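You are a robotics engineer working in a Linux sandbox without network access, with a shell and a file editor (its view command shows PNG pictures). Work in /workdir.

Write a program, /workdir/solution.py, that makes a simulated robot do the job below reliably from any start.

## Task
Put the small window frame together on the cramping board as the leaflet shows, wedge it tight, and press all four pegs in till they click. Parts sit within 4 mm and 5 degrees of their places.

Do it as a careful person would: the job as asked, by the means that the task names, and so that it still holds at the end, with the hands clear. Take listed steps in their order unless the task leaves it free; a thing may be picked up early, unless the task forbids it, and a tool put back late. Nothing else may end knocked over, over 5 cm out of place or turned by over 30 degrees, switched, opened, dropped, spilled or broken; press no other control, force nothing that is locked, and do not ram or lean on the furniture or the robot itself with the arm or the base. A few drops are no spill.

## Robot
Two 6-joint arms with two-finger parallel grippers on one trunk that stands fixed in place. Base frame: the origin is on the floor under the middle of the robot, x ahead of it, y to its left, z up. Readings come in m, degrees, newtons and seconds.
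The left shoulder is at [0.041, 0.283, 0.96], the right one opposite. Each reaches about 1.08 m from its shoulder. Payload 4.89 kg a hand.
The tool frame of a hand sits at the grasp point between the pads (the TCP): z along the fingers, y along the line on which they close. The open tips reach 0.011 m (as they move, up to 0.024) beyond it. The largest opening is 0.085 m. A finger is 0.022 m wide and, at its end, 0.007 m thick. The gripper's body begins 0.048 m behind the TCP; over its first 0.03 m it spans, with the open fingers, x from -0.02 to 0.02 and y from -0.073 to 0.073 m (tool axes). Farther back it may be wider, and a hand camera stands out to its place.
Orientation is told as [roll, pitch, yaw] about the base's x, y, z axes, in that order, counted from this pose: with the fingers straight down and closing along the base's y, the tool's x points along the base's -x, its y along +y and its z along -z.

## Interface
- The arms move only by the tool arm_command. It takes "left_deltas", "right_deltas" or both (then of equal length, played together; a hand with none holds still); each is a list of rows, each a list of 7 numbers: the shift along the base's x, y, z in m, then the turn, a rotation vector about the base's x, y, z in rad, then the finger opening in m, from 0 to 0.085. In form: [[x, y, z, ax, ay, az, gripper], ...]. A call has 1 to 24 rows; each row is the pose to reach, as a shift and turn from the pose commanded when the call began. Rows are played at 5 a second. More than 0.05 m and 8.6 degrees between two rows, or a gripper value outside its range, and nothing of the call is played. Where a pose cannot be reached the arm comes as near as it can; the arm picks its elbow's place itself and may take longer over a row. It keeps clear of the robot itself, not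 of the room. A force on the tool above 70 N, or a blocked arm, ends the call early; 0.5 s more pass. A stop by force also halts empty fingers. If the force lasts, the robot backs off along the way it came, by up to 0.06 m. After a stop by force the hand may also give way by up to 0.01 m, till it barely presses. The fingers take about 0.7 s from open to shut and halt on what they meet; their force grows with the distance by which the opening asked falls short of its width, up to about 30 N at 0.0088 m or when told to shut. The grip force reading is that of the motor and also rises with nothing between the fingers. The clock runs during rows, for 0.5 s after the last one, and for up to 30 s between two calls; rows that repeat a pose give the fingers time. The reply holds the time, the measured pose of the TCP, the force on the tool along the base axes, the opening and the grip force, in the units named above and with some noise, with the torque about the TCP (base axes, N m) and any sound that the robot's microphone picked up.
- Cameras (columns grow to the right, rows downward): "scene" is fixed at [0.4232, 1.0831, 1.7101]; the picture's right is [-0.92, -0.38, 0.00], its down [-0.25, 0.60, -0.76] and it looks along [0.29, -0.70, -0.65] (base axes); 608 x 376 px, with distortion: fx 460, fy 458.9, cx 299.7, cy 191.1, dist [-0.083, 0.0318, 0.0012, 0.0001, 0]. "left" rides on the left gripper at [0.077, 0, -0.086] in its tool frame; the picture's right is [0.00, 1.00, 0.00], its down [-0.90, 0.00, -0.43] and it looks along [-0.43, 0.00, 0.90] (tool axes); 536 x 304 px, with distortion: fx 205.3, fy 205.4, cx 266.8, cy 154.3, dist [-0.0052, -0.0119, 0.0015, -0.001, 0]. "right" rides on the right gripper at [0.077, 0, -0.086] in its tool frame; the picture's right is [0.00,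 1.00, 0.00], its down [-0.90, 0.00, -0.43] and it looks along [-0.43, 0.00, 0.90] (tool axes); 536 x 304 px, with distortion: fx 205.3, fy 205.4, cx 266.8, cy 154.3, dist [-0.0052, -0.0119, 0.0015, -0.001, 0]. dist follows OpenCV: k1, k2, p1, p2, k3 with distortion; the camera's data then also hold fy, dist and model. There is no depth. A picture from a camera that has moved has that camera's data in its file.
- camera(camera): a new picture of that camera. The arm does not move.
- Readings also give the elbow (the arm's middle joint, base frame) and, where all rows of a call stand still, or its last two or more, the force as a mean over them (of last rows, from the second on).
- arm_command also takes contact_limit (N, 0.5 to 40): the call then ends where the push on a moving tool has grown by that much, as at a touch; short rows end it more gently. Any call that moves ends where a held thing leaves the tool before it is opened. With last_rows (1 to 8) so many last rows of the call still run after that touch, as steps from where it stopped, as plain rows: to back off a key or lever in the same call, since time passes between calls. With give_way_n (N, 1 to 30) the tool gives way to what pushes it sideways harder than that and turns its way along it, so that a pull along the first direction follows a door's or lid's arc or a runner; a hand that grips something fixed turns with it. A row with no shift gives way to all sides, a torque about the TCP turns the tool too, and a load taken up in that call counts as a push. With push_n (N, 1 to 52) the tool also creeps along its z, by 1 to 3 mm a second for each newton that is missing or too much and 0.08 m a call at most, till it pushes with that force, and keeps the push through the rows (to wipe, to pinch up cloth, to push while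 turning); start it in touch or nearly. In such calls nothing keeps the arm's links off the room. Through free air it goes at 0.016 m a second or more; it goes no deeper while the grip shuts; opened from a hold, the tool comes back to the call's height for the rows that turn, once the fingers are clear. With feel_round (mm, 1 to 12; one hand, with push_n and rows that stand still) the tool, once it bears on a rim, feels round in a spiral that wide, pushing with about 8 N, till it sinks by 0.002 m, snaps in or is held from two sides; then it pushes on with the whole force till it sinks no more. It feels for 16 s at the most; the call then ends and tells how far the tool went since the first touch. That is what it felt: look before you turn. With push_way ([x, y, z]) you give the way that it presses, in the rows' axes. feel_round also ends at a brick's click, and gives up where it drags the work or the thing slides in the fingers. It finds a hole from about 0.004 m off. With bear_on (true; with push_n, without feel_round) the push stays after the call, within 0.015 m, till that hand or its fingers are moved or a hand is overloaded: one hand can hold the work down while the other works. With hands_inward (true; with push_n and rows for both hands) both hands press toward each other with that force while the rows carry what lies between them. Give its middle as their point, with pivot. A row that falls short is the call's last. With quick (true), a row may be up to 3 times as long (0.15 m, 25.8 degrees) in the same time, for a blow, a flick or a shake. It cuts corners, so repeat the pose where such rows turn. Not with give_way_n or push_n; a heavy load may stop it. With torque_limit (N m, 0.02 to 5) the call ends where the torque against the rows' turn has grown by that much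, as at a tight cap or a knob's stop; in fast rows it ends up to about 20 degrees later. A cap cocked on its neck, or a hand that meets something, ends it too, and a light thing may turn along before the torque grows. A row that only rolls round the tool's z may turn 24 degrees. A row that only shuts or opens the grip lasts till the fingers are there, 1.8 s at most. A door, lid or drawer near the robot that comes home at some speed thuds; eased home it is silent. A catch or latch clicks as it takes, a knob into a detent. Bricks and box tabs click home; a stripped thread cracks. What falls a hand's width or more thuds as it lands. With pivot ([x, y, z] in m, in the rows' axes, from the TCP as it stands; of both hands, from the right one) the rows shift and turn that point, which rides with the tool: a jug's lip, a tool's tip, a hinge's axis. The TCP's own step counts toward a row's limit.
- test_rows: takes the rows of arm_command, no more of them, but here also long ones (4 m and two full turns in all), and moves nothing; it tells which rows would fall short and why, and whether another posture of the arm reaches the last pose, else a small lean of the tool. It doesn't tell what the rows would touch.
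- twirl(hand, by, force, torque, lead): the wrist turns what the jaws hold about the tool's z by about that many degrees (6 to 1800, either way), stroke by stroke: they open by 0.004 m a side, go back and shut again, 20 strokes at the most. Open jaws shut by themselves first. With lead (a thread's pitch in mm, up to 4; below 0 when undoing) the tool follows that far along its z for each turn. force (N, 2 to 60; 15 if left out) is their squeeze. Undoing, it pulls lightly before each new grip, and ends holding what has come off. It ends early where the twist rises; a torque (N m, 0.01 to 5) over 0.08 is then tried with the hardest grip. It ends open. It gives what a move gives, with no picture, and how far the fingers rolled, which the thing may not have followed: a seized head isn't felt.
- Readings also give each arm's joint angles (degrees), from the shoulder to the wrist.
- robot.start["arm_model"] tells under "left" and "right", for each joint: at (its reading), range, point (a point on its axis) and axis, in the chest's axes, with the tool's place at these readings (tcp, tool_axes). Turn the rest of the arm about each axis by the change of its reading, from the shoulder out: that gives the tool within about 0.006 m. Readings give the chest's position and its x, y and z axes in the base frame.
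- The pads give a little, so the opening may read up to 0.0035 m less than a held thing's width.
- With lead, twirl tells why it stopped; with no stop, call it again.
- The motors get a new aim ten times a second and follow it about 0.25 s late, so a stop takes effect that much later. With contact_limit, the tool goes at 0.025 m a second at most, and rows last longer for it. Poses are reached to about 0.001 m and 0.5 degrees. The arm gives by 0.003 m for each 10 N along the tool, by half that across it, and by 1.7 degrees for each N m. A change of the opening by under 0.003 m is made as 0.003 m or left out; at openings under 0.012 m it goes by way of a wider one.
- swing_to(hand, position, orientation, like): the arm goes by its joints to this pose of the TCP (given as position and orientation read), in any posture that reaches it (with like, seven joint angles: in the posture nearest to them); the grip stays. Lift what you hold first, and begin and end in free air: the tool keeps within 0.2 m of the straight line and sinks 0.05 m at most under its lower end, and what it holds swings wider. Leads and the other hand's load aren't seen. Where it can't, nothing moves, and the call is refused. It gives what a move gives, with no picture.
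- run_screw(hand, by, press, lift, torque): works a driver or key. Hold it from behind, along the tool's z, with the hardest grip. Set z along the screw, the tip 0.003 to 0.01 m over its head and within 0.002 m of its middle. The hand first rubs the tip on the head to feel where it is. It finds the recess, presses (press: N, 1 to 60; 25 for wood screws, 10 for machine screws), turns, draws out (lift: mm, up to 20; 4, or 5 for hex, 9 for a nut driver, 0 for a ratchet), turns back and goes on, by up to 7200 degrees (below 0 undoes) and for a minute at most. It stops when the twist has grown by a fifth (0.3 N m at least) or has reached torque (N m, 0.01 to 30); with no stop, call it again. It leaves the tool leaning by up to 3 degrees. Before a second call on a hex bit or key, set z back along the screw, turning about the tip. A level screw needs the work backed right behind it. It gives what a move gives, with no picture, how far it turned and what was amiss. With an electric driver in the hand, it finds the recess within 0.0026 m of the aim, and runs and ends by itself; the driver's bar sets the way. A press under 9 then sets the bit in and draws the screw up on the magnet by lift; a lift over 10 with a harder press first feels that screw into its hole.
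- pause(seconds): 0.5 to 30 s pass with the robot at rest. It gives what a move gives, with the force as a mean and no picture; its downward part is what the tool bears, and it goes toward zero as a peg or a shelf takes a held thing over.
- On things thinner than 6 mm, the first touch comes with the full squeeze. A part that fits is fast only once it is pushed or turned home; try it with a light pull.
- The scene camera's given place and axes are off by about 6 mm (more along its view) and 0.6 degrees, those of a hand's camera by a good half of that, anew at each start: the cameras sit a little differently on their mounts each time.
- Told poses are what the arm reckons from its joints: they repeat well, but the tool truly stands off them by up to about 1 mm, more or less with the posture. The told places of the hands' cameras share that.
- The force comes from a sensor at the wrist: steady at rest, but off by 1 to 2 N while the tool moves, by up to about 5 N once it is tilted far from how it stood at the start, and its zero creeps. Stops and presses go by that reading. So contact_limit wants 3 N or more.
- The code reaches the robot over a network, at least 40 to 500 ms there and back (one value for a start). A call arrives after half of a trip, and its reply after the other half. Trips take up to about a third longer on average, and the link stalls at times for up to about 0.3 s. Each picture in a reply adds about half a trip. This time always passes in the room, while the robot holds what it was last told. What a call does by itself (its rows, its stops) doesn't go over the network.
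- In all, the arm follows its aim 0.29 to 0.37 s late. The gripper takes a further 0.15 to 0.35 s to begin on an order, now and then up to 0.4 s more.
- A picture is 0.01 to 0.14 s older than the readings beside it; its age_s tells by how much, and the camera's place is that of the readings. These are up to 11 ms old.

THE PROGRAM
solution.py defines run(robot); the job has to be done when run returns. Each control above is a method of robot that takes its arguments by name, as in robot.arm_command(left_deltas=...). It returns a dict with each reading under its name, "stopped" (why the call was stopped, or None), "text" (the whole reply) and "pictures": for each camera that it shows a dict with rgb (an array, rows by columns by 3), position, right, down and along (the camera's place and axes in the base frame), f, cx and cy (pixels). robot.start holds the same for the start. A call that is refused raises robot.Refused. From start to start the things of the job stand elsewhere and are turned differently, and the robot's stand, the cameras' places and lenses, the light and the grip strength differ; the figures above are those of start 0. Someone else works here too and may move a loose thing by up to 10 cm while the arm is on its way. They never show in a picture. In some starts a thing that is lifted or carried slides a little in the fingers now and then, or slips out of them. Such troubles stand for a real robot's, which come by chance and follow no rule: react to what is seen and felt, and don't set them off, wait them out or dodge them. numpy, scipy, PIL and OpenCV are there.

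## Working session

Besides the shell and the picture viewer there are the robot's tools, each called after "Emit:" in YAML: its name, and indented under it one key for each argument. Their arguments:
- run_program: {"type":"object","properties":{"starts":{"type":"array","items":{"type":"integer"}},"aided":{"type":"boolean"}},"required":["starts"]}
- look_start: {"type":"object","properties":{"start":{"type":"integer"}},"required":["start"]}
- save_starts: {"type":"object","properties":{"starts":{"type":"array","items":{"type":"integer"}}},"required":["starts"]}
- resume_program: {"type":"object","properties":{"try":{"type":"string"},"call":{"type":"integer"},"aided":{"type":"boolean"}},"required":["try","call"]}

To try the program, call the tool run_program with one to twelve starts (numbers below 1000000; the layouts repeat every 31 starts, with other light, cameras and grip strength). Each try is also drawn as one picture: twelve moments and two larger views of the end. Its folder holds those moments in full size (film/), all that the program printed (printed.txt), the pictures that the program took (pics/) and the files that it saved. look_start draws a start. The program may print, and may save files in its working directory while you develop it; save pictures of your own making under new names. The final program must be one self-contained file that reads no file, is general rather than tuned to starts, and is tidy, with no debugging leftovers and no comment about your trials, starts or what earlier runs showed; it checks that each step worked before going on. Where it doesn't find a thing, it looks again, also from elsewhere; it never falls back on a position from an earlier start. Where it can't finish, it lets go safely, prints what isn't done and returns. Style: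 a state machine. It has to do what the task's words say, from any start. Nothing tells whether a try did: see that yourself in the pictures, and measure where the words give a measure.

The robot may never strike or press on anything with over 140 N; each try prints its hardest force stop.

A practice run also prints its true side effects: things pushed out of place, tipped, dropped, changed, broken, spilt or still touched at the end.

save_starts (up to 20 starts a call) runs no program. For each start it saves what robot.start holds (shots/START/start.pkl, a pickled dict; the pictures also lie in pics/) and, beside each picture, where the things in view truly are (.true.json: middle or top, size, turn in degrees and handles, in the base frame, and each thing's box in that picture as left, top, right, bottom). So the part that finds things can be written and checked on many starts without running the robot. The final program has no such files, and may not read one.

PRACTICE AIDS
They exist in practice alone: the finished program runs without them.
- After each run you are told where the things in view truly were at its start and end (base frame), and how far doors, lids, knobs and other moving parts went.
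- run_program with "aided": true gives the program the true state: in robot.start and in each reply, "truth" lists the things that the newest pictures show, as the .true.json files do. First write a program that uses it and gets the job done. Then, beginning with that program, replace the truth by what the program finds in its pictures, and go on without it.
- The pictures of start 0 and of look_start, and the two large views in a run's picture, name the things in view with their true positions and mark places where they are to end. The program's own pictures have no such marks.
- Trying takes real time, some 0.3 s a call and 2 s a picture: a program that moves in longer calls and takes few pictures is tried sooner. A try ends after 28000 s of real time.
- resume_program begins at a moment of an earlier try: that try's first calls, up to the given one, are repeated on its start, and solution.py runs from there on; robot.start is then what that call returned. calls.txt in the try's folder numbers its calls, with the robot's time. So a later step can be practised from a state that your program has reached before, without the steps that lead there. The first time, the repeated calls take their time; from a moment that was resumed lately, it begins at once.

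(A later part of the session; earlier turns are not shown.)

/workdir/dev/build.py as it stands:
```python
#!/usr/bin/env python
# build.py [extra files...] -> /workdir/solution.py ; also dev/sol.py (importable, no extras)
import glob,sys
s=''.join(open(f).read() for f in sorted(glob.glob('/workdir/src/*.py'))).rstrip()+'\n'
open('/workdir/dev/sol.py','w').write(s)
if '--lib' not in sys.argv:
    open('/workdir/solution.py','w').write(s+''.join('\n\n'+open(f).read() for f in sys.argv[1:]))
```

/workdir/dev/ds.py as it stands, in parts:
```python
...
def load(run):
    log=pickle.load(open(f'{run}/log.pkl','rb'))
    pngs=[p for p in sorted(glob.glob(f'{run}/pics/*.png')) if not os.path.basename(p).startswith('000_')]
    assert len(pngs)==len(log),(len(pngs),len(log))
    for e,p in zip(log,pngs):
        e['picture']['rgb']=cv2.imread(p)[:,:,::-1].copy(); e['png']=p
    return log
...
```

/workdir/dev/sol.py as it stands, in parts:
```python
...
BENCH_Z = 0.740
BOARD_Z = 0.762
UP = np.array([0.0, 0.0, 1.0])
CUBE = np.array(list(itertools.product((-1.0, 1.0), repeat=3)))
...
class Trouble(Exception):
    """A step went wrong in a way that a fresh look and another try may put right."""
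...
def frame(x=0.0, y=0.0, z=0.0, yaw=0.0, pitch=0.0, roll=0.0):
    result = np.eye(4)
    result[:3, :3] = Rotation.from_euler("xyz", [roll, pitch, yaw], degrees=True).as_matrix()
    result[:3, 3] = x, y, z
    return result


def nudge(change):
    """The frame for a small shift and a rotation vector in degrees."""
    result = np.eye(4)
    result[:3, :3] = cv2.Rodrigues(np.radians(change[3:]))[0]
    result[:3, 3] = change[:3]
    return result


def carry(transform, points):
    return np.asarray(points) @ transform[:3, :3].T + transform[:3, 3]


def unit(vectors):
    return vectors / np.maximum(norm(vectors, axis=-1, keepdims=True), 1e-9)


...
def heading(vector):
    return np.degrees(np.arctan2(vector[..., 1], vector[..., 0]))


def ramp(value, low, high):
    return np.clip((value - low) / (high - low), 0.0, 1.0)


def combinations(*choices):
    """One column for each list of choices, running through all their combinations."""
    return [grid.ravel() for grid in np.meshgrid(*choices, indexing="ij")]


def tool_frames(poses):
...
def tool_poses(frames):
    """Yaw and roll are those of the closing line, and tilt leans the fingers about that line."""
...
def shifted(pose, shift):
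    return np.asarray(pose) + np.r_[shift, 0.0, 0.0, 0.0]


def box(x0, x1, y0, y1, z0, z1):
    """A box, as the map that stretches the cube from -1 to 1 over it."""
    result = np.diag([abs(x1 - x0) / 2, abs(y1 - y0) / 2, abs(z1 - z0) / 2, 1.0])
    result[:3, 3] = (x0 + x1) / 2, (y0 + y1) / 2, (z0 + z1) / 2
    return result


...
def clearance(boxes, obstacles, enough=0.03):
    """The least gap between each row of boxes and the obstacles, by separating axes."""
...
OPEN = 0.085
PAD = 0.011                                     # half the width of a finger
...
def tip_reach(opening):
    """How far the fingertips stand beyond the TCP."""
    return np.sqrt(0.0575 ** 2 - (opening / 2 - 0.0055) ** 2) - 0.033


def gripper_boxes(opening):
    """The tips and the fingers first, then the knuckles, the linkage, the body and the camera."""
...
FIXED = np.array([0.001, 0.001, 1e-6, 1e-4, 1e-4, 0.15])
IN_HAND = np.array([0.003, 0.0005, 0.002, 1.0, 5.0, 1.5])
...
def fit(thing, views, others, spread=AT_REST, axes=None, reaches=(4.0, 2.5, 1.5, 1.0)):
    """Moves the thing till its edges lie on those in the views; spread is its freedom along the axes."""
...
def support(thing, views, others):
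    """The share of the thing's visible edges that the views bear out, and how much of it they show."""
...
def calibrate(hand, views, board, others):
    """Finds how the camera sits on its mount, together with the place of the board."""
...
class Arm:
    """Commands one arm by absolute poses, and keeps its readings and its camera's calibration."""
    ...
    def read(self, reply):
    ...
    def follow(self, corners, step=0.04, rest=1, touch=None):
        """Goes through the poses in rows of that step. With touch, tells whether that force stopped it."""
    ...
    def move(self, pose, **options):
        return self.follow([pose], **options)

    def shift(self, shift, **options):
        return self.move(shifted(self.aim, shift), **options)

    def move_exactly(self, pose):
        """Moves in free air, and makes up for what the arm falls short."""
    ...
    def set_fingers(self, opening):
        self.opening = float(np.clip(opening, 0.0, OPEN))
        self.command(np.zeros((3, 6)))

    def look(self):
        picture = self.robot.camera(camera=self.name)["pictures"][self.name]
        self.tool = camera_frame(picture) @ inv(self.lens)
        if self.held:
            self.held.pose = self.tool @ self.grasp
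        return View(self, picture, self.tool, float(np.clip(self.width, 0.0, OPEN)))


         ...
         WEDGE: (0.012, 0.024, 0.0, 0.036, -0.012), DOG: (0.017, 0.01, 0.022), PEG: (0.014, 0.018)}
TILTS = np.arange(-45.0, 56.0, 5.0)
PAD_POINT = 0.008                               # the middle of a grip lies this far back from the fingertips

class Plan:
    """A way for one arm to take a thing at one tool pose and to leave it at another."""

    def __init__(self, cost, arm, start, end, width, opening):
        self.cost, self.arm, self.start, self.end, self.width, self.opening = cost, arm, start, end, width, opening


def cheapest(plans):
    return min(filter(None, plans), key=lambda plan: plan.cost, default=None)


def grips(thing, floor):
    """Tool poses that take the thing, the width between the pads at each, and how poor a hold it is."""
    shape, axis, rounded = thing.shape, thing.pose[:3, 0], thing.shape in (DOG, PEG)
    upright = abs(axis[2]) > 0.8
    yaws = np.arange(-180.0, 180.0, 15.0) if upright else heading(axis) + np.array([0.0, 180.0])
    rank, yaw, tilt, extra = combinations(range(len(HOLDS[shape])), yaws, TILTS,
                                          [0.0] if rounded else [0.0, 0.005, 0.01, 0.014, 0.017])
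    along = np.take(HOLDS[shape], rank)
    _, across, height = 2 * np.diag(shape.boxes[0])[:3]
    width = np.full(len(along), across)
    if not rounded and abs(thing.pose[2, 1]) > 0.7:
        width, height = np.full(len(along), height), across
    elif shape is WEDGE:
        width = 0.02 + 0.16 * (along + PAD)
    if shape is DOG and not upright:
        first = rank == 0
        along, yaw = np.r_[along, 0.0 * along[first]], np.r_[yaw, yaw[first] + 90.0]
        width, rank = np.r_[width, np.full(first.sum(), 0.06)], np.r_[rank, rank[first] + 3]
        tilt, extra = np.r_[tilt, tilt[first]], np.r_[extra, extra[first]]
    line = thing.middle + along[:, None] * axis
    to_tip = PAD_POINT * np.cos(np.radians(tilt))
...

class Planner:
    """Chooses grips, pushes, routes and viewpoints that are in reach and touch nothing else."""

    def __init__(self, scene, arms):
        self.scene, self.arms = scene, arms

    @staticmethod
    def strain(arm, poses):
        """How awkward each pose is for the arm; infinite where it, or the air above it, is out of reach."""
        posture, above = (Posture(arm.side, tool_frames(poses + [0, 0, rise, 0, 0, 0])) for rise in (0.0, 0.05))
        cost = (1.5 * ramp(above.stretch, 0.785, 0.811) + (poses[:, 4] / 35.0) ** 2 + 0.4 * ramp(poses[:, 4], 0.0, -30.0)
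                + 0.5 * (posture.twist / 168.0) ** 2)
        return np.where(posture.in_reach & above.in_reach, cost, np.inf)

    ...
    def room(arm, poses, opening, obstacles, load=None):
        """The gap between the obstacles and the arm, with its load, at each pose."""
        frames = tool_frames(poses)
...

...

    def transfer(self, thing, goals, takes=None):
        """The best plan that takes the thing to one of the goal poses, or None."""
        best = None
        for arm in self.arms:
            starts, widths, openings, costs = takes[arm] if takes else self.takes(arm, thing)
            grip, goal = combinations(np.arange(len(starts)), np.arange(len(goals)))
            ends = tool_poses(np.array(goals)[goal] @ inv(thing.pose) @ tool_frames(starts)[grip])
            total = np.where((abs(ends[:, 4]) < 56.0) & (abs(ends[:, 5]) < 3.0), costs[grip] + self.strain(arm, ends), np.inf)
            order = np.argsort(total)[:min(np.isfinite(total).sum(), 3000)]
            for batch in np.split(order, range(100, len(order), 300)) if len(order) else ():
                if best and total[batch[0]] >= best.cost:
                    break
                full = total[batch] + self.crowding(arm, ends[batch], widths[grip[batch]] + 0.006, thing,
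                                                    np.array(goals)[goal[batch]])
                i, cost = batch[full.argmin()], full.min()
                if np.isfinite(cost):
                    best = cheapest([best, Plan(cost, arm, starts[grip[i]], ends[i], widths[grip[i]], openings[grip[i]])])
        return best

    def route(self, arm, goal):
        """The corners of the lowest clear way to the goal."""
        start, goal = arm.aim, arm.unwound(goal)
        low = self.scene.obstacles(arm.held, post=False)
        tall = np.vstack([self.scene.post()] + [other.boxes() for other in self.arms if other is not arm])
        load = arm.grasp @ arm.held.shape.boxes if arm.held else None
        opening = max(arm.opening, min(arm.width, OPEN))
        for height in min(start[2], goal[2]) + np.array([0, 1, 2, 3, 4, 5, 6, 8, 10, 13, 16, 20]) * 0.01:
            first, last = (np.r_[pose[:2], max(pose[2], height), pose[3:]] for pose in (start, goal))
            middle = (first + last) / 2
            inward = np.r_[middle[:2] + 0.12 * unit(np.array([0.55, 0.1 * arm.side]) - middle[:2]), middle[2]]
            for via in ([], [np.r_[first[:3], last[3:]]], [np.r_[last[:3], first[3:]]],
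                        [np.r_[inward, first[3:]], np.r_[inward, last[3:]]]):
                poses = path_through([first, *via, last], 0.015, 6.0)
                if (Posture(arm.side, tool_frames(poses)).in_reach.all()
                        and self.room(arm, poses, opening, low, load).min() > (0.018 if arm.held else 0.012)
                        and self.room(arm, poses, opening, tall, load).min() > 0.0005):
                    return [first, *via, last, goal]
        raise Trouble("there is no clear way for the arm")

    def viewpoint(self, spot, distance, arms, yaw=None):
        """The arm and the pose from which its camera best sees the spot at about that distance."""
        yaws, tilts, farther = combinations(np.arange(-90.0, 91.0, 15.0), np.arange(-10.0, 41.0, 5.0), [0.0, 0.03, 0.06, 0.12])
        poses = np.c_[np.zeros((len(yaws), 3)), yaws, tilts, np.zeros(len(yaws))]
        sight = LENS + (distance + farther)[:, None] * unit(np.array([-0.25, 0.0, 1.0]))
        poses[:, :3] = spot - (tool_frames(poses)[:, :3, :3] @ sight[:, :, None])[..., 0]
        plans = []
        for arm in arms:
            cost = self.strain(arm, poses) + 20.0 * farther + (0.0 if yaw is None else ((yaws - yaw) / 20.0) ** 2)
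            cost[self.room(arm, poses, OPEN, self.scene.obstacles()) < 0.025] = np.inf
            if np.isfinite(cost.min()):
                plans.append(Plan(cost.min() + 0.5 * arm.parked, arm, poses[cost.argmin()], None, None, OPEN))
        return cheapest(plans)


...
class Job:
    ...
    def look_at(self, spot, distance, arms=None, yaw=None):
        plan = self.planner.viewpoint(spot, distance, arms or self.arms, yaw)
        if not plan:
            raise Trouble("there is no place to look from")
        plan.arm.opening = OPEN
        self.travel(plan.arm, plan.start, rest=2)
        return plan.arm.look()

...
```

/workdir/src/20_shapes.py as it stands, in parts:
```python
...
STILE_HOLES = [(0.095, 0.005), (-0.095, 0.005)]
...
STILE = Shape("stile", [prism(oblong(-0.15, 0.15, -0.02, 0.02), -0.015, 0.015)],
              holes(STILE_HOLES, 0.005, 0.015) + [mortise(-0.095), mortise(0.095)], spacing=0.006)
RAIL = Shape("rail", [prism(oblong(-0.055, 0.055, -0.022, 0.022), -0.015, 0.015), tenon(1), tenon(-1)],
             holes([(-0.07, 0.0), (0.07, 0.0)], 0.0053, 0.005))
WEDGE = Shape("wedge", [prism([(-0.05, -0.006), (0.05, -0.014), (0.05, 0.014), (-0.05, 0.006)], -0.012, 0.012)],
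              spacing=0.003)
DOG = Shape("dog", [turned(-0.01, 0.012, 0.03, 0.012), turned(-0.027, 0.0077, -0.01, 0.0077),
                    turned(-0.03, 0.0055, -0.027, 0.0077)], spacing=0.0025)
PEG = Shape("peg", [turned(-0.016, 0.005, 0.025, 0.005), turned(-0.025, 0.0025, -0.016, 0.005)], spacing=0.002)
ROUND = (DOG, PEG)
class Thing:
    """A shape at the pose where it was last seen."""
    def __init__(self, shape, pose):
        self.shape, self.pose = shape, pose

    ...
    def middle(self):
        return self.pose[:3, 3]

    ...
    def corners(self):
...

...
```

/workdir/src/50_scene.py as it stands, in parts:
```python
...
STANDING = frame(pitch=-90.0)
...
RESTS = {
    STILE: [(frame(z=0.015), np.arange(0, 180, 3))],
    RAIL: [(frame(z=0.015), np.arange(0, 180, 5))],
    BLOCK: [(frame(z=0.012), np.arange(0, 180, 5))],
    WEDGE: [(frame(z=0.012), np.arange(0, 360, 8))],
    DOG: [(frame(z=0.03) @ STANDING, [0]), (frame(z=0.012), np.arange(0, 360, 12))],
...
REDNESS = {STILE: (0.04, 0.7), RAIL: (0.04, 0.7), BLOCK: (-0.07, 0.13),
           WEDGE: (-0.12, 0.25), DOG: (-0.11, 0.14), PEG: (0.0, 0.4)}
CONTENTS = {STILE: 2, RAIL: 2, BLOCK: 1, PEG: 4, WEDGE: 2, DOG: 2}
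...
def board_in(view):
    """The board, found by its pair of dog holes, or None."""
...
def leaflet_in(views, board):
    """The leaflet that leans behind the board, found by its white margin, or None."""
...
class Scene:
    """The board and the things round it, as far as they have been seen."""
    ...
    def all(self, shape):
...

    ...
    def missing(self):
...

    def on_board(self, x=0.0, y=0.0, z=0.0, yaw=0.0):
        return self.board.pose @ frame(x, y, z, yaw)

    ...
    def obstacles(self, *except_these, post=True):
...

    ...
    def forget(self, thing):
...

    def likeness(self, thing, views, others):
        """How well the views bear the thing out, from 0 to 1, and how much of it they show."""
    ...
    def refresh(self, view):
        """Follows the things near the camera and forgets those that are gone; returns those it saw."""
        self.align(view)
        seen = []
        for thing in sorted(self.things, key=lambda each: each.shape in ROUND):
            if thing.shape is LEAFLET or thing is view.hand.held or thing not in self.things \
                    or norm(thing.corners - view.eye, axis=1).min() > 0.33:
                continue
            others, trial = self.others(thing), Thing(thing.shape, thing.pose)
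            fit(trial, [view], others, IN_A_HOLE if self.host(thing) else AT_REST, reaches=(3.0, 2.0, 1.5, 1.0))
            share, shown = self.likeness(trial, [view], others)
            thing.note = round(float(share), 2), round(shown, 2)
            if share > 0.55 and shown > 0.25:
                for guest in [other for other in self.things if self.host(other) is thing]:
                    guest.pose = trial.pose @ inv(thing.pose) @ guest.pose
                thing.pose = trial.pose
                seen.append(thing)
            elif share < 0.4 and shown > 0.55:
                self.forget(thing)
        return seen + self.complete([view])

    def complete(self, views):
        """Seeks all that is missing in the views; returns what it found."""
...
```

```bash
cd /workdir && python - <<'EOF'
p='src/50_scene.py'; s=open(p).read()
s=s.replace("DOG: (-0.11, 0.14)","DOG: (-0.14, 0.16)")
s=s.replace("share, shown = self.likeness(trial, [view], others)","share, shown = support(trial, [view], others)")
open(p,'w').write(s)

p='src/70_plan.py'; s=open(p).read()
s=s.replace('''    shape, axis, rounded = thing.shape, thing.pose[:3, 0], thing.shape in (DOG, PEG)
    upright = abs(axis[2]) > 0.8
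''','''    shape, axis, rounded, upright = thing.shape, thing.axis, thing.shape in ROUND, thing.upright
''')
s=s.replace('''    if not rounded and abs(thing.pose[2, 1]) > 0.7:
        width, height = np.full(len(along), height), across
    elif shape is WEDGE:''','''    if shape is WEDGE:''')
s=s.replace('''class Planner:
''','''def likenesses(shape, pose):
    """The poses in which a thing of that shape fills the same room as in this one."""
    if shape in ROUND:
        return [pose @ frame(roll=spin) for spin in np.arange(0.0, 360.0, 5.0)]
    return [pose @ frame(yaw=yaw) for yaw in ((0.0, 180.0) if shape is RAIL else (0.0,))]


def fingertips(poses, opening, rise=0.0):
    """The corners of the fingers at each pose, up to that height over their ends."""
    tip = tip_reach(opening)
    pieces = [box(-PAD, PAD, -opening / 2 - thick, opening / 2 + thick, tip - max(rise, back), tip - back)
              for thick, back in ((0.0065, 0.0), (0.0125, 0.007)) if back <= rise]
    frames = tool_frames(poses)
    return np.vstack([carry(piece, CUBE) for piece in pieces]) @ frames[:, :3, :3].transpose(0, 2, 1) + frames[:, None, :3, 3]


class Planner:
''')
s=s.replace('''    def transfer(self, thing, goals, takes=None):
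        """The best plan that takes the thing to one of the goal poses, or None."""
        best = None
        for arm in self.arms:
            starts, widths, openings, costs = takes[arm] if takes else self.takes(arm, thing)
''','''    def vacant(self, thing, poses, margin):
        """Those of the poses at which the thing would keep that margin from all that it doesn't rest on."""
        raised = np.array([frame(z=margin + 0.001) @ pose @ thing.shape.boxes for pose in poses])
        gaps = clearance(raised, self.scene.obstacles(thing), 2 * margin)
        return [pose for pose, gap in zip(poses, gaps) if gap > margin]

    def transfer(self, thing, goals, takes=None):
        """The best plan that takes the thing to one of the goal poses, or None."""
        best = None
        for arm in self.arms if len(goals) else ():
            starts, widths, openings, costs = takes[arm] if takes else self.takes(arm, thing)
''')
s=s.replace('''                    best = cheapest([best, Plan(cost, arm, starts[grip[i]], ends[i], widths[grip[i]], openings[grip[i]])])
        return best
''','''                    best = cheapest([best, Plan(cost, arm, starts[grip[i]], ends[i], openings[grip[i]],
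                                                widths[grip[i]], goals[goal[i]])])
        return best

    def stopover(self, thing, goals):
        """The best plan that puts the thing down where it can be taken to one of the goals, or None."""
        takes = {arm: self.takes(arm, thing) for arm in self.arms}
        rests = [frame(z=thing.middle[2] - self.scene.floor(thing.middle)) @ STANDING] if thing.upright else \\
            [frame(yaw=yaw) @ RESTS[thing.shape][-1][0] for yaw in np.arange(0.0, 360.0, 45.0)]
        spots = self.vacant(thing, [self.scene.on_board(x, y, BENCH_Z - BOARD_Z) @ rest
                                    for x, y in STOPOVERS for rest in rests], 0.02)
        lying, plans = thing.pose, []
        for spot in spots if any(len(poses) for poses, *_ in takes.values()) else ():
            first = self.transfer(thing, likenesses(thing.shape, spot), takes)
            if first and not any(plan.cost < first.cost + 1.0 for plan in plans):
                thing.pose = spot
                second = self.transfer(thing, goals)
                thing.pose = lying
                if second:
                    first.cost += second.cost
                    plans.append(first)
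        return cheapest(plans)

    def touches(self, thing, starts, ends, opening, costs=0.0):
        """The best of the straight strokes from starts to ends, for whichever arm, or None."""
        plans = []
        for arm in self.arms:
            cost = costs + np.maximum(self.strain(arm, starts), self.strain(arm, ends))
            gap = np.min([self.room(arm, poses, opening, self.scene.obstacles(thing))
                          for poses in (starts, (starts + ends) / 2, ends)], 0)
            gap = np.minimum(gap, clearance(tool_frames(starts)[:, None] @ gripper_boxes(opening), thing.boxes))
            cost = np.where(gap > 0.0012, cost + 3.0 * ramp(gap, 0.005, 0.001) ** 2, np.inf)
            if np.isfinite(cost.min()):
                plans.append(Plan(cost.min(), arm, starts[cost.argmin()], ends[cost.argmin()], opening))
        return cheapest(plans)

    def push(self, thing, spot, way, travel, opening=0.0):
        """A plan that pushes the thing along the level way, with the fingertips at that spot of its side."""
        turns, tilts, asides = combinations([0.0, 180.0] if opening else [0.0, 90.0, 180.0, 270.0], TILTS, [0.0, 0.003, -0.003])
        poses = np.c_[np.zeros((len(turns), 3)), heading(way) + turns, tilts, np.zeros(len(turns))]
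        top, floor, aside = thing.corners[:, 2].max(), self.scene.floor(thing.middle), np.cross(UP, way)
        ends, fingers = fingertips(poses, opening), fingertips(poses, opening, top - floor - 0.008)
        poses[:, :3] = (np.r_[spot[:2], floor + 0.006] - np.outer(ends[..., 2].min(1), UP)
                        - np.outer((fingers @ way).max(1), way) + np.outer(asides - (ends @ aside).mean(1), aside))
        return self.touches(thing, shifted(poses, -0.008 * way), shifted(poses, travel * way), opening,
                            100.0 * abs(asides) + 0.3 * (turns % 180 == 0))

    def press(self, thing, spot, travel):
        """A plan that brings the lowest edge of the shut fingers down on that spot of the thing's top."""
        yaws, tilts = combinations(np.arange(-180.0, 180.0, 15.0), TILTS)
        poses = np.c_[np.zeros((len(yaws), 3)), yaws, tilts, np.zeros(len(yaws))]
        edge = np.c_[np.sign(tilts) * (PAD - 0.001), np.zeros(len(yaws)), np.full(len(yaws), tip_reach(0.0))]
        poses[:, :3] = spot - (tool_frames(poses)[:, :3, :3] @ edge[:, :, None])[..., 0]
        return self.touches(thing, shifted(poses, 0.008 * UP), shifted(poses, travel), 0.0)
''')
s=s.replace('''    def __init__(self, cost, arm, start, end, width, opening):
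        self.cost, self.arm, self.start, self.end, self.width, self.opening = cost, arm, start, end, width, opening
''','''    def __init__(self, cost, arm, start, end=None, opening=OPEN, width=None, goal=None):
        self.cost, self.arm, self.start, self.end = cost, arm, start, end
        self.opening, self.width, self.goal = opening, width, goal
''')
s=s.replace("poses[cost.argmin()], None, None, OPEN))","poses[cost.argmin()]))")
s=s.replace('''PAD_POINT = 0.008 ''','''# Spots of the bench, in the board's frame, where a part may be put down to be taken anew.
STOPOVERS = [(x, y) for y in (0.27, -0.27, 0.36, -0.36) for x in (-0.1, 0.0)]
PAD_POINT = 0.008 ''')
s=s.replace('''        for height in min(start[2], goal[2]) + np.array(''','''        lowest = max(min(start[2], goal[2]), 0.0 if arm.held else OVER_ALL)
        for height in lowest + np.array(''')
s=s.replace("TILTS = np.arange","OVER_ALL = 0.845                                # with the TCP this high, the fingers pass over every part\nTILTS = np.arange")
open(p,'w').write(s)
p='src/10_geometry.py'; s=open(p).read()
s=s.replace("return np.asarray(pose) + np.r_[shift, 0.0, 0.0, 0.0]","return np.asarray(pose) + np.r_[shift, 0.0, 0.0, 0.0]")
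open(p,'w').write(s)
EOF
cat > src/80_job.py <<'EOF'
# ---------------------------------------------------------------- the leaflet's steps

class Step:
    """One part's place in the board's frame, where it is first put down, and the state that seats it."""

    def __init__(self, name, shape, place, seat, lanes=()):
        self.name, self.shape, self.place, self.seat, self.lanes = name, shape, place, seat, lanes
        self.done, self.tries = False, 0

    def misfit(self, thing, board):
        """How far the thing is from the place, along the board's axes, and by what angle."""
        seen = inv(board.pose) @ thing.pose
        alike = seen[:3, 0] @ self.place[:3, 0]
        return seen[:3, 3] - self.place[:3, 3], np.degrees(np.arccos(min(abs(alike) if self.shape is RAIL else alike, 1.0)))

    def has_arrived(self, thing, board):
        """Whether the thing is at the place, or on the way from where it is put down."""
        offset, angle = self.misfit(thing, board)
        offsets = np.array([np.zeros(3)] + [lane[:3, 3] - self.place[:3, 3] for lane in self.lanes])
        margin = [0.018, 0.018, 0.005] if self.lanes else [0.005, 0.005, 0.02]
        return angle < 28.0 and (offset > offsets.min(0) - margin).all() and (offset < offsets.max(0) + margin).all()


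def leaflet_steps():
    sides = (("left", 1), ("right", -1))
    return ([Step("far stile", STILE, frame(0.105, 0.0, 0.015, 90.0), "square_up",
                  [frame(x, -0.018, 0.015, 90.0) for x in (0.07, 0.04, 0.0)])]
            + [Step(f"{name} rail", RAIL, frame(0.03, 0.095 * side, 0.015), "slide_in", [frame(-0.025, 0.095 * side, 0.015)])
               for name, side in sides]
            + [Step("near stile", STILE, frame(-0.045, 0.0, 0.015, -90.0), "slide_in", [frame(-0.1, 0.0, 0.015, -90.0)])]
            + [Step(f"{name} dog", DOG, frame(-0.0975, 0.085 * side, 0.01) @ STANDING, "press_in") for name, side in sides]
            + [Step(f"{name} wedge", WEDGE, frame(-0.075, 0.085 * side, 0.012, -94.57), "drive_wedge",
                    [frame(x, 0.085 * side - 0.068, 0.012, yaw) for x, yaw in ((-0.095, -108.0), (-0.098, -110.0))])
               for name, side in sides]
            + [Step(f"{row} {name} peg", PEG, frame(x, 0.095 * side, 0.029) @ STANDING, "press_in")
               for row, x in (("far", 0.1), ("near", -0.04)) for name, side in sides])


# ---------------------------------------------------------------- the job

# Where each camera looks to be calibrated: a spot of the board, the distance and the yaw, for the left arm.
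CALIBRATION = [(0.0, 0.03, 0.33, 0.0), (-0.02, 0.0, 0.28, -80.0), (-0.07, 0.08, 0.2, 0.0), (-0.02, 0.13, 0.28, 80.0)]
# Spots of the bench to look at, in the board's frame.
SURVEY = {"left": [(-0.07, 0.42), (0.1, 0.5), (0.22, 0.3)], "right": [(-0.07, -0.33), (0.1, -0.38), (0.23, -0.2)]}
SEARCH = list(itertools.product((-0.1, 0.04, 0.18), np.arange(-0.45, 0.61, 0.15))) + [(0.3, y) for y in (-0.4, 0.4, 0.55)]
WEDGE_BITE = 0.003                              # a wedge is tight this far past its drawn place
TRIES = 10


class Job:
    """The state machine: each state does its work and returns the next one."""

    def __init__(self, robot):
        self.arms = [Arm(robot, "left"), Arm(robot, "right")]
        self.steps = leaflet_steps()
        self.scene = self.planner = self.step = self.part = None
        self.arm = self.arms[0]
        self.troubles = 0

    def run(self):
        state = self.find_board
        while state:
            try:
                state = state()
            except Trouble as trouble:
                print(f"{self.step.name if self.step else 'survey'}: {trouble}")
                self.troubles += 1
                state = self.recover if self.troubles < 4 * TRIES and self.scene else self.finish

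    # ------------------------------------------------------------ moving and looking

    def travel(self, arm, pose, opening=None, rest=1):
        for other in self.arms:
            if other is not arm and not other.parked:
                other.follow(self.planner.route(other, other.home))
        self.arm, corners = arm, self.planner.route(arm, pose)
        if opening is not None and abs(opening - arm.opening) > 0.002:
            arm.move(corners[0], rest=0)
            arm.opening = opening
        arm.follow(corners, rest=rest)

    def look_at(self, spot, distance, arms=None, yaw=None):
        plan = self.planner.viewpoint(spot, distance, arms or self.arms, yaw)
        if not plan:
            raise Trouble("there is no place to look from")
        self.travel(plan.arm, plan.start, OPEN, rest=2)
        return plan.arm.look()

    def approach(self, thing, make_plan):
        """Goes to just short of the plan's start, looks at the thing, and plans anew from what it sees."""
        plan = make_plan()
        for attempt in range(3):
            if not plan:
                break
            axis = tool_frames(plan.start)[:3, 2]
            lookout = shifted(plan.start, -axis * max(0.05, (plan.start[2] - OVER_ALL) / axis[2]))
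            self.travel(plan.arm, lookout, OPEN, rest=2)
            if thing not in self.scene.refresh(plan.arm.look()):
                if thing in self.scene.things:
                    self.scene.forget(thing)
                raise Trouble(f"the {thing.shape.name} is not where it was")
            before, plan = plan, make_plan()
            if plan and plan.arm is before.arm and (attempt or norm(plan.start[:3] - before.start[:3]) < 0.02):
                return plan
        raise Trouble(f"there is no way to get at the {thing.shape.name}")

    def come_down(self, plan):
        """Lowers the hand to the plan's start."""
        arm = plan.arm
        self.travel(arm, np.r_[plan.start[:2], max(plan.start[2] + 0.03, OVER_ALL - 0.01), plan.start[3:]])
        arm.set_fingers(plan.opening)
        if arm.move(plan.start, step=0.005, touch=5.0):
            raise Trouble("the fingers came down on something")

    def withdraw(self, arm, away=np.zeros(3)):
        """Lifts the empty hand clear and looks at what it has done."""
        back = shifted(arm.aim, away)
        above = np.r_[back[:2], max(back[2] + 0.03, OVER_ALL - 0.01), back[3:]]
        arm.follow([back, above], step=0.015, rest=0)
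        arm.opening = OPEN
        arm.shift(-0.02 * arm.tool[:3, 2], step=0.01, rest=3)
        return self.scene.refresh(arm.look())

    def grip(self, thing, plan):
        arm = plan.arm
        self.come_down(plan)
        arm.set_fingers(plan.width - 0.01)
        if not -0.006 < arm.width - plan.width < 0.003:
            raise Trouble(f"the grip on the {thing.shape.name} is not right")
        arm.held, arm.grasp = thing, inv(tool_frames(plan.start)) @ thing.pose

    def let_go(self, arm, pose=None):
        thing, arm.held = arm.held, None
        arm.set_fingers(arm.width + 0.008)
        if pose is not None:
            thing.pose = pose

    def steady(self, arm, goal_of):
        """Looks how the thing sits in the fingers, and returns the tool pose that puts it at its goal."""
        thing, view = arm.held, arm.look()
        self.scene.refresh(view)
        before, others = thing.pose, self.scene.others(thing)
        tried = []
        for slide, turn in ((0.0, 0.0), (0.005, 0.0), (0.0, 8.0), (0.0, -8.0)):
            trial = Thing(thing.shape, arm.tool @ frame(z=slide) @ frame(z=0.015, pitch=turn) @ frame(z=-0.015) @ arm.grasp)
            fit(trial, [view], others, IN_HAND, arm.tool @ frame(z=0.015), (8.0, 4.0, 2.5, 1.5, 1.0))
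            tried.append((support(trial, [view], others)[0] + 0.05 * (not tried), trial.pose))
        share, pose = max(tried, key=lambda each: each[0])
        if share > 0.5:
            thing.pose, arm.grasp = pose, inv(arm.tool) @ pose
        self.note("steady", round(share, 2), np.round((inv(arm.tool)[:3, :3] @ (pose - before)[:3, 3]) * 1000, 1),
                  np.round(Rotation.from_matrix(inv(arm.tool)[:3, :3] @ pose[:3, :3] @ before[:3, :3].T @ arm.tool[:3, :3]).as_rotvec(degrees=True), 1))
        goal = goal_of()
        turn = np.eye(4)
        if thing.shape in ROUND:
            turn[:3, :3] = Rotation.align_vectors([goal[:3, 0]], [thing.axis])[0].as_matrix()
        else:
            turn[:3, :3] = goal[:3, :3] @ thing.pose[:3, :3].T
        for share in (1.0, 0.5, 0.0):
            part = nudge(np.r_[0.0, 0.0, 0.0, share * Rotation.from_matrix(turn[:3, :3]).as_rotvec(degrees=True)])
            end = tool_poses(frame(*goal[:3, 3]) @ part @ frame(*-thing.middle) @ arm.tool)
            if np.isfinite(self.planner.strain(arm, end[None])[0]):
                return end
        raise Trouble(f"the {thing.shape.name} sits askew in the fingers")

    def note(self, *words):
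        pass

    # ------------------------------------------------------------ states

    def find_board(self):
        for arm in self.arms:
            arm.opening = OPEN
            arm.follow([np.r_[arm.aim[0] - 0.02, arm.home[1], max(arm.aim[2], arm.home[2]), arm.aim[3:]], arm.home])
        for x, y in ((0.7, 0.08), (0.7, 0.3), (0.62, 0.0), (0.8, 0.15)):
            self.arm.move(np.array([x, y, 1.05, 0.0, 5.0, 0.0]), rest=2)
            board = board_in(self.arm.look())
            if board:
                self.scene = Scene(board)
                self.planner = Planner(self.scene, self.arms)
                return self.survey
        raise Trouble("the board is not to be seen")

    def survey(self):
        scene, views = self.scene, []
        for arm in self.arms:
            own = [self.look_at(scene.on_board(x, y * arm.side)[:3, 3], distance, [arm], yaw * arm.side)
                   for x, y, distance, yaw in CALIBRATION]
            calibrate(arm, own, scene.board, [])
            views += own + [self.look_at(scene.on_board(x, y, BENCH_Z - BOARD_Z)[:3, 3], 0.33, [arm], 0.0)
                            for x, y in SURVEY[arm.name]]
        fit(scene.board, views, [], FIXED, reaches=(1.5, 1.0))
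        scene.surveyed = scene.board.pose
        leaflet = leaflet_in(views, scene.board)
        if not leaflet:
            raise Trouble("the leaflet is not to be seen")
        scene.things = [leaflet]
        scene.complete(views)
        return self.choose

    def search(self):
        """Looks over the bench, from the nearest spots on, till nothing is missing."""
        scene, views = self.scene, []
        spots = [scene.on_board(x, y, BENCH_Z - BOARD_Z)[:3, 3] for x, y in SEARCH]
        for spot in [np.r_[scene.last_loss[:2], BENCH_Z]] + sorted(spots, key=lambda each: norm(each - scene.last_loss)):
            if self.planner.viewpoint(spot, 0.24, self.arms):
                views.append(self.look_at(spot, 0.24))
                scene.refresh(views[-1])
                if len(views) > 1:
                    scene.complete(views[-4:])
                if not scene.missing():
                    return self.choose
        self.troubles += TRIES
        raise Trouble("not to be found: " + ", ".join(shape.name for shape in scene.missing()))

    def choose(self):
        """Takes up the first of the leaflet's steps that is not done."""
        if self.scene.missing():
            return self.search
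        for self.step in self.steps:
            step, self.part = self.step, self.part_at(self.step)
            step.done = bool(self.part) and self.is_seated(step, self.part)
            if not step.done:
                step.tries += 1
                if step.tries > TRIES:
                    return self.finish
                return getattr(self, step.seat) if self.part else self.bring
        return self.finish

    def part_at(self, step):
        return next((thing for thing in self.scene.all(step.shape) if step.has_arrived(thing, self.scene.board)), None)

    def is_seated(self, step, part):
        offset, angle = step.misfit(part, self.scene.board)
        leeway = 2.0 if step.done or step.tries > 4 else 1.0
        if step.shape is PEG:
            return part.clicked
        if step.shape is DOG:
            return offset[2] < 0.003
        if step.shape is WEDGE:
            return offset[1] > WEDGE_BITE - 0.0012 * leeway and abs(offset[0]) < 0.003
        return abs(offset[:2]).max() < 0.0016 * leeway and angle < 1.2 * leeway

    def hole(self, step):
        """The pose of a dog or peg in its hole, by where the hole was last seen."""
        place = self.scene.board.pose @ step.place
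        if step.shape is PEG:
            place = min((stile.pose @ frame(x, y, 0.015) @ STANDING for stile in self.scene.all(STILE) for x, y in STILE_HOLES),
                        key=lambda pose: norm(pose[:3, 3] - place[:3, 3]))
        return place

    def bring(self):
        """Takes a free part and puts it in its hole, or down where it is slid home from."""
        step, scene, planner = self.step, self.scene, self.planner
        taken = [self.part_at(other) for other in self.steps]
        free = [thing for thing in scene.all(step.shape) if thing not in taken]
        free = [thing for thing in free if scene.floor(thing.middle) == BOARD_Z] or free

        def goals(thing):
            places = planner.vacant(thing, [scene.board.pose @ lane for lane in step.lanes], 0.002) if step.lanes \
                else [self.hole(step)]
            return [pose for place in places for pose in likenesses(step.shape, place)]

        for method in (planner.transfer, planner.stopover):
            plans = {thing: method(thing, goals(thing)) for thing in free}
            plan = cheapest(plans.values())
            if plan:
                self.part = next(thing for thing in free if plans[thing] is plan)
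                self.plan = self.approach(self.part, lambda: method(self.part, goals(self.part)))
                self.note("plan", self.plan.arm.name, method.__name__, round(self.plan.cost, 1), np.round(self.plan.start, 3), np.round(self.plan.end, 3))
                self.grip(self.part, self.plan)
                return self.insert if method == planner.transfer and not step.lanes else self.put_down
        raise Trouble(f"there is no way to bring a {step.shape.name}")

    def carry_over(self, hover):
        arm = self.plan.arm
        arm.shift(0.02 * UP, step=0.01, rest=0)
        self.travel(arm, shifted(self.plan.end, hover * UP), rest=2)
        return arm

    def put_down(self):
        arm, goal = self.carry_over(0.012), self.plan.goal
        end = self.steady(arm, lambda: goal)
        arm.move(shifted(end, 0.01 * UP), step=0.01)
        arm.move(shifted(end, -0.002 * UP), step=0.002, touch=4.0)
        if arm.pose[2] > end[2] + 0.007:
            raise Trouble(f"the {self.part.shape.name} came down on something")
        self.let_go(arm, goal)
        self.withdraw(arm)
        return self.choose

    def insert(self):
        step, part = self.step, self.part
        depth = 0.025 if part.shape is PEG else 0.02
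        arm = self.carry_over(depth + 0.008)
        for _ in range(3):
            end = self.steady(arm, lambda: self.hole(step))
            arm.move_exactly(shifted(end, (depth + 0.004) * UP))
            arm.move(shifted(end, 0.002 * UP), step=0.003, touch=8.0)
            self.note("insert", round((arm.pose[2] - end[2]) * 1000, 1), arm.force)
            if arm.pose[2] < end[2] + depth - 0.012:
                self.let_go(arm, self.hole(step))
                self.withdraw(arm)
                return self.choose
            arm.move(shifted(end, (depth + 0.008) * UP), step=0.005, rest=2)
        raise Trouble(f"the {part.shape.name} did not go into its hole")

    def square_up(self):
        """Pushes the far stile against the fence, or along it against the end stop."""
        stile, board = self.part, self.scene.board

        def plan():
            offset, angle = self.step.misfit(stile, board)
            if abs(offset[0]) > 0.0015 or angle > 1.0 or offset[1] > 0.0:
                return self.planner.push(stile, carry(stile.pose, [0.0, 0.02, 0.0]), board.pose[:3, 0], 0.003 - offset[0], 0.06)
            return self.planner.push(stile, carry(stile.pose, [-0.15, 0.0, 0.0]), board.pose[:3, 1], 0.003 - offset[1])

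        push = self.approach(stile, plan)
        self.come_down(push)
        way = unit(push.end[:3] - push.start[:3])
        self.drive(push.arm, shifted(push.end, 0.006 * way), 8.0)
        offset, _ = self.step.misfit(stile, board)
        stile.pose = board.pose @ frame(y=offset[1] * (push.opening > 0)) @ self.step.place
        self.withdraw(push.arm, -0.008 * way)
        return self.choose

    def drive(self, arm, end, force):
        """Moves straight on to the end, slowly over the last stretch, till that force builds up."""
        way, distance = unit(end[:3] - arm.aim[:3]), norm(end[:3] - arm.aim[:3])
        stopped = distance > 0.02 and arm.move(shifted(end, -0.016 * way), step=0.005, rest=0, touch=force)
        stopped = stopped or arm.move(end, step=0.002, touch=force)
        self.note("drive", stopped, np.round((arm.pose - end)[:3] * 1000, 1), arm.force)
        return stopped

    def mated(self):
        """The pose in which the part sits in the joints of the parts before it, as they were last seen."""
        far, *rails = (self.part_at(step) for step in self.steps[:3])
        if self.part.shape is RAIL:
            pose = far.pose @ inv(self.steps[0].place) @ self.step.place
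            return pose if pose[:3, 0] @ self.part.axis > 0 else pose @ frame(yaw=180.0)
        along = unit(sum(rail.axis * np.sign(rail.axis[0]) for rail in rails))
        return frame(*(rails[0].middle + rails[1].middle) / 2, heading(rails[0].middle - rails[1].middle) - 180.0) \
            @ frame(*(inv(frame(yaw=heading(along) - 90.0))[:3, :3] @ (-0.075 * along)))

    def slide_in(self):
        """Slides a rail into the far stile, or the near stile on to both rails."""
        part = self.part
        mates = [self.part_at(step) for step in self.steps[:4] if step is not self.step]
        plan = self.approach(part, lambda: self.planner.transfer(part, [self.mated()]))
        goal, way = self.mated(), self.scene.board.pose[:3, 0]
        self.grip(part, plan)
        arm, left = plan.arm, (goal[:3, 3] - part.middle) @ way
        end = tool_poses(goal @ inv(arm.grasp))
        if left > 0.035:
            arm.move(shifted(end, -max(left - 0.01, 0.036) * way), step=0.004, touch=10.0)
        self.drive(arm, shifted(end, 0.006 * way), 15.0)
        short = max(0.0, (end[:3] - arm.pose[:3]) @ way)
        arm.shift(-0.002 * way, step=0.002)
        self.let_go(arm, frame(*-short * way) @ goal)
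        self.withdraw(arm)
        return self.choose

    def drive_wedge(self):
        """Pushes the wedge in between its dog and the near stile, and watches it till it is tight."""
        wedge, board = self.part, self.scene.board
        tight = board.pose @ frame(y=WEDGE_BITE) @ self.step.place

        def plan():
            butt, home = (carry(pose, [0.05, 0.0, 0.0]) for pose in (wedge.pose, tight))
            return self.planner.push(wedge, butt, unit(home - butt) if norm(home - butt) > 0.02 else board.pose[:3, 1], norm(home - butt))

        push = self.approach(wedge, plan)
        arm, way = push.arm, unit(push.end[:3] - push.start[:3])
        self.note("push", arm.name, np.round(push.start, 3), np.round(push.end, 3))
        self.come_down(push)
        self.drive(arm, shifted(push.end, -0.005 * way), 10.0)
        wedge.pose = frame(*arm.pose[:3] - push.end[:3]) @ tight
        for _ in range(4):
            seen = self.scene.refresh(arm.look())
            left = WEDGE_BITE - self.step.misfit(wedge, board)[0][1]
            self.note("wedge left", wedge in seen, wedge.note, round(left * 1000, 1))
            if wedge not in seen or left < 0.0005 or arm.shift(left * board.pose[:3, 1], step=0.001, rest=2, touch=10.0):
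                break
            wedge.pose = frame(*left * board.pose[:3, 1]) @ wedge.pose
        self.withdraw(arm, -0.008 * way)
        return self.choose

    def press_in(self):
        """Presses a peg down till it clicks, or a dog till it sits on its shoulder."""
        part = self.part
        reach = part.shape.corners[0][:, 0].max()
        press = self.approach(part, lambda: self.planner.press(part, part.middle + reach * part.axis, -0.002 * UP))
        arm, clicks = press.arm, press.arm.clicks
        self.come_down(press)
        unloaded = arm.force[2]
        arm.shift(-0.03 * UP, step=0.002, touch=4.0)
        floor = self.hole(self.step)[2, 3] - part.middle[2] + press.end[2] - 0.006
        while arm.clicks == clicks and arm.force[2] - unloaded < (48.0 if part.shape is PEG else 10.0) and arm.pose[2] > floor:
            arm.shift(-0.004 * UP, step=0.002, rest=2)
        self.note("press", arm.clicks - clicks, np.round(press.start[3:]), arm.force, round((arm.pose[2] - floor - 0.006) * 1000, 1))
        part.clicked, part.pose = arm.clicks > clicks, self.hole(self.step)
        self.withdraw(arm)
        return self.choose

    def recover(self):
        """Gets the hand empty and clear, and looks at the spot where the trouble was."""
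        arm = self.arm
        if arm.held and arm.width > arm.opening + 0.003:
            arm.shift(-0.1 * UP, step=0.004, touch=4.0)
            self.let_go(arm)
        elif arm.held:
            self.scene.forget(arm.held)
            arm.held = None
        elif arm.width > arm.opening + 0.003:
            arm.set_fingers(arm.width + 0.008)
        self.withdraw(arm)
        return self.choose if self.scene.things else self.survey

    def finish(self):
        for arm in self.arms:
            try:
                if self.planner and not arm.parked:
                    arm.follow(self.planner.route(arm, arm.home))
            except Trouble as trouble:
                print(f"the {arm.name} arm stays where it is: {trouble}")
        undone = [step.name for step in self.steps if not step.done]
        print("Not done: " + ", ".join(undone) if undone else "The frame is together, wedged and pegged.")


def run(robot):
    Job(robot).run()
EOF
sed -i 's/        self.shape, self.pose = shape, pose$/        self.shape, self.pose, self.clicked = shape, pose, False/' src/20_shapes.py
cat > dev/x_log.py <<'EOF'
import pickle as _pk, time as _tm, traceback as _tb
_LOG=[]; _TXT=[]; _JOB=[]
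class _Spy:
    def __init__(s,r): s.r=r; s.start=r.start; s.time=r.start['time']; s.truth=r.start.get('truth'); s.n=0
    def __getattr__(s,k):
        f=getattr(s.r,k)
        def g(**kw):
            rep=f(**kw); s.n+=1; s.time=rep.get('time',s.time); s.last=rep
            if k=='camera': s.truth=rep.get('truth')
            else:
                h=[l for l in rep['text'].splitlines() if l.startswith('heard')]
                if h or (rep['stopped'] and 'contact' not in rep['stopped'] and 'touch' not in rep['stopped']): _say('  !',h,rep['stopped'])
            return rep
        return g
def _say(*w):
    r=_JOB[0].arms[0].robot
    _TXT.append(f"[{r.n} {r.time:.0f}s] "+' '.join(str(x.tolist()) if isinstance(x,np.ndarray) else str(x) for x in w))
_look=Arm.look
def _logged(self):
    v=_look(self); sc=_JOB[0].scene
    _LOG.append(dict(hand=self.name,picture={k:x for k,x in v.picture.items() if k!='rgb'},tool=v.tool,opening=v.opening,truth=self.robot.truth,time=self.robot.time,mount=self.mount,grey=self.grey,n=self.robot.n,
       things=sc and [(t.shape.name,t.pose,t is self.held) for t in sc.others()],surveyed=sc and sc.surveyed))
    return v
Arm.look=_logged
_refresh=Scene.refresh
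def _lr(self,view):
    before=list(self.things); seen=_refresh(self,view)
    _LOG[-1]['after']=[(t.shape.name,t.pose,t is view.hand.held) for t in self.others()]
    for t in before:
        if t not in self.things: _say('  lost',t.shape.name,np.round(t.middle,3),getattr(t,'note',None),'pic',len(_LOG)-1)
    for t in self.things:
        if t not in before: _say('  found',t.shape.name,np.round(t.middle,3),np.round(t.axis,2),getattr(t,'note',None),'pic',len(_LOG)-1)
    return seen
Scene.refresh=_lr
Job.note=lambda self,*w:_say('  ',*w)
def _wrap(name):
    f=getattr(Job,name)
    def g(self):
        if name!='choose':
            m=self.step and self.part and self.step.misfit(self.part,self.scene.board)
            _say(name,self.step and self.step.name,*((np.round(m[0]*1000,1),round(m[1],1)) if m and name not in('put_down','insert','search','recover') else ()),'pic',len(_LOG))
        try: return f(self)
        except Trouble as e: _say('  TROUBLE',e); raise
    g.__name__=name; setattr(Job,name,g)
for _n in 'find_board survey search choose bring put_down insert square_up slide_in drive_wedge press_in recover finish drag inspect'.split():
    if hasattr(Job,_n): _wrap(_n)
def run(robot):
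    j=Job(_Spy(robot)); _JOB.append(j)
    try: j.run()
    except Exception: print(_tb.format_exc()); _say(_tb.format_exc())
    if j.scene: _say('end',[(s.name,np.round(s.misfit(j.part_at(s),j.scene.board)[0]*1000,1).tolist()) for s in j.steps if j.part_at(s)],'cpu',round(_tm.process_time()))
    _pk.dump(_LOG,open('log.pkl','wb')); open('trace.txt','w').write('\n'.join(_TXT)+'\n')
EOF
python dev/build.py dev/x_log.py && python -c "import ast;ast.parse(open('solution.py').read())" && python -m pyflakes dev/sol.py 2>&1 | head
```

```text
python3.13: No module named pyflakes
```

```bash
cd /workdir && python - <<'EOF'
p='src/80_job.py'; s=open(p).read()
a=s.index("        return frame(*(rails[0].middle + rails[1].middle) / 2, heading"); b=s.index("    def slide_in")
s=s[:a]+'''        return frame(*(rails[0].middle + rails[1].middle) / 2 - 0.075 * along, heading(rails[0].middle - rails[1].middle) - 180.0)

'''+s[b:]
s=s.replace("        mates = [self.part_at(step) for step in self.steps[:4] if step is not self.step]\n","")
open(p,'w').write(s)
EOF
python dev/build.py dev/x_log.py
```

```text
(no output)
```

Emit:
run_program:
  starts: [1,17]
  aided: true

```text
start 1: the program ran to its end; ended at 535 s after 267 calls; force stops 0; side effects: none; picture: runs/013_start1/film.png
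truly, at the start (base frame, m): frame stile middle [0.768, 0.305, 0.755], turned 17.0 degrees; frame rail middle [0.747, -0.151, 0.755], turned 6.0 degrees; cramp wedge middle [0.712, 0.601, 0.752], turned 114.0 degrees; frame stile middle [0.808, 0.4, 0.755], turned 180.0 degrees; frame rail middle [0.675, -0.318, 0.755], turned 105.0 degrees; cramp wedge middle [0.768, 0.49, 0.752], turned -12.0 degrees; round dog middle [0.831, -0.297, 0.77], turned 61.0 degrees; round dog middle [0.807, -0.246, 0.77], turned 122.0 degrees; frame peg middle [0.889, -0.174, 0.773], turned 0.0 degrees; frame peg middle [0.889, -0.218, 0.773], turned 0.0 degrees; frame peg middle [0.889, -0.262, 0.773], turned 0.0 degrees; frame peg middle [0.889, -0.306, 0.773], turned 0.0 degrees; peg block middle [0.913, -0.24, 0.752], turned -90.0 degrees; baluster middle [0.738, 0.78, 0.829], turned -90.0 degrees
truly, at the end (base frame, m): frame stile middle [0.757, 0.071, 0.777], turned -90.0 degrees; frame rail middle [0.833, -0.024, 0.777], turned 0.0 degrees; cramp wedge middle [0.712, 0.601, 0.752], turned 114.0 degrees; frame stile middle [0.908, 0.07, 0.777], turned 90.0 degrees; frame rail middle [0.833, 0.166, 0.777], turned 180.0 degrees; cramp wedge middle [0.768, 0.49, 0.752], turned -12.0 degrees; round dog middle [0.705, -0.015, 0.772], turned 79.0 degrees; round dog middle [0.705, 0.155, 0.772], turned 142.0 degrees; frame peg middle [0.889, -0.218, 0.773], turned 0.0 degrees; frame peg middle [0.889, -0.262, 0.773], turned 0.0 degrees; frame peg middle [0.889, -0.306, 0.773], turned 0.0 degrees; baluster middle [0.738, 0.78, 0.829], turned -90.0 degrees
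truly, parts that move: power switch turns from 0 (shut) to 90 (open) degrees: 90 at the start, 90 to 90 on the way, 90 at the end
far stile: the fingers came down on something
left wedge: there is no way to bring a wedge
left wedge: there is no way to bring a wedge
left wedge: there is no way to bring a wedge
left wedge: there is no way to bring a wedge
left wedge: there is no way to bring a wedge
left wedge: there is no way to bring a wedge
left wedge: there is no way to bring a wedge
left wedge: there is no way to bring a wedge
left wedge: a pose was out of reach
left wedge: a pose was out of reach
left wedge: a pose was out of reach
left wedge: a pose was out of reach
left wedge: a pose was out of reach
left wedge: a pose was out of reach
left wedge: a pose was out of reach
left wedge: a pose was out of reach
left wedge: a pose was out of reach
left wedge: a pose was out of reach
left wedge: a pose was out of reach
left wedge: a pose was out of reach
left wedge: a pose was out of reach
left wedge: a pose was out of reach
left wedge: a pose was out of reach
left wedge: a pose was out of reach
left wedge: a pose was out of reach
left wedge: a pose was out of reach
left wedge: a pose was out of reach
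left wedge: a pose was out of reach
left wedge: a pose was out of reach
left wedge: a pose was out of reach
left wedge: a pose was out of reach
left wedge: a pose was out of reach
left wedge: a pose was out of reach
left wedge: a pose was out of reach
left wedge: a pose was out of reach
left wedge: a pose was out of reach
left wedge: a pose was out of reach
left wedge: a pose was out of reach
left wedge: a pose was out of reach
the right arm stays where it is: there is no clear way for the arm
Not done: left wedge, right wedge, far left peg, far right peg, near left peg, near right peg

start 17: the program ran to its end; ended at 522 s after 282 calls; force stops 0; side effects: none; picture: runs/013_start17/film.png
truly, at the start (base frame, m): frame stile middle [0.862, 0.256, 0.755], turned -7.0 degrees; frame rail middle [0.797, -0.225, 0.755], turned 1.0 degrees; cramp wedge middle [0.962, 0.508, 0.752], turned 85.0 degrees; frame stile middle [0.912, 0.382, 0.755], turned 179.0 degrees; frame rail middle [0.777, -0.35, 0.755], turned -22.0 degrees; cramp wedge middle [0.837, 0.516, 0.752], turned 36.0 degrees; round dog middle [0.965, -0.428, 0.77], turned 117.0 degrees; round dog middle [1.045, -0.41, 0.77], turned -101.0 degrees; frame peg middle [0.932, -0.212, 0.773], turned 0.0 degrees; frame peg middle [0.932, -0.256, 0.773], turned 0.0 degrees; frame peg middle [0.932, -0.3, 0.773], turned 0.0 degrees; frame peg middle [0.933, -0.344, 0.773], turned 0.0 degrees; power switch middle [0.444, -0.67, 0.875], turned to 90.0 degrees (shut 0.0, open 90.0); planer plug middle [0.483, -0.61, 0.62], turned -90.0 degrees
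truly, at the end (base frame, m): frame stile middle [0.807, 0.019, 0.777], turned -90.0 degrees; frame rail middle [0.883, 0.114, 0.777], turned 0.0 degrees; cramp wedge middle [0.962, 0.508, 0.752], turned 85.0 degrees; frame stile middle [0.958, 0.019, 0.777], turned 90.0 degrees; frame rail middle [0.883, -0.076, 0.777], turned 0.0 degrees; cramp wedge middle [0.837, 0.516, 0.752], turned 36.0 degrees; round dog middle [0.755, 0.105, 0.772], turned 170.0 degrees; frame peg middle [0.932, -0.212, 0.773], turned 0.0 degrees; frame peg middle [0.932, -0.256, 0.773], turned 0.0 degrees; frame peg middle [0.932, -0.3, 0.773], turned 0.0 degrees; frame peg middle [0.933, -0.344, 0.773], turned 0.0 degrees; power switch middle [0.444, -0.67, 0.875], turned to 90.0 degrees (shut 0.0, open 90.0); baluster middle [0.788, 0.73, 0.829], turned -90.0 degrees
truly, parts that move: power switch turns from 0 (shut) to 90 (open) degrees: 90 at the start, 90 to 90 on the way, 90 at the end
left wedge: there is no way to bring a wedge
left wedge: there is no way to bring a wedge
left wedge: there is no way to bring a wedge
left wedge: there is no way to bring a wedge
left wedge: there is no way to bring a wedge
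left wedge: there is no way to bring a wedge
left wedge: there is no way to bring a wedge
left wedge: there is no way to bring a wedge
left wedge: there is no way to bring a wedge
left wedge: there is no way to bring a wedge
Not done: left wedge, right wedge, far left peg, far right peg, near left peg, near right peg
```

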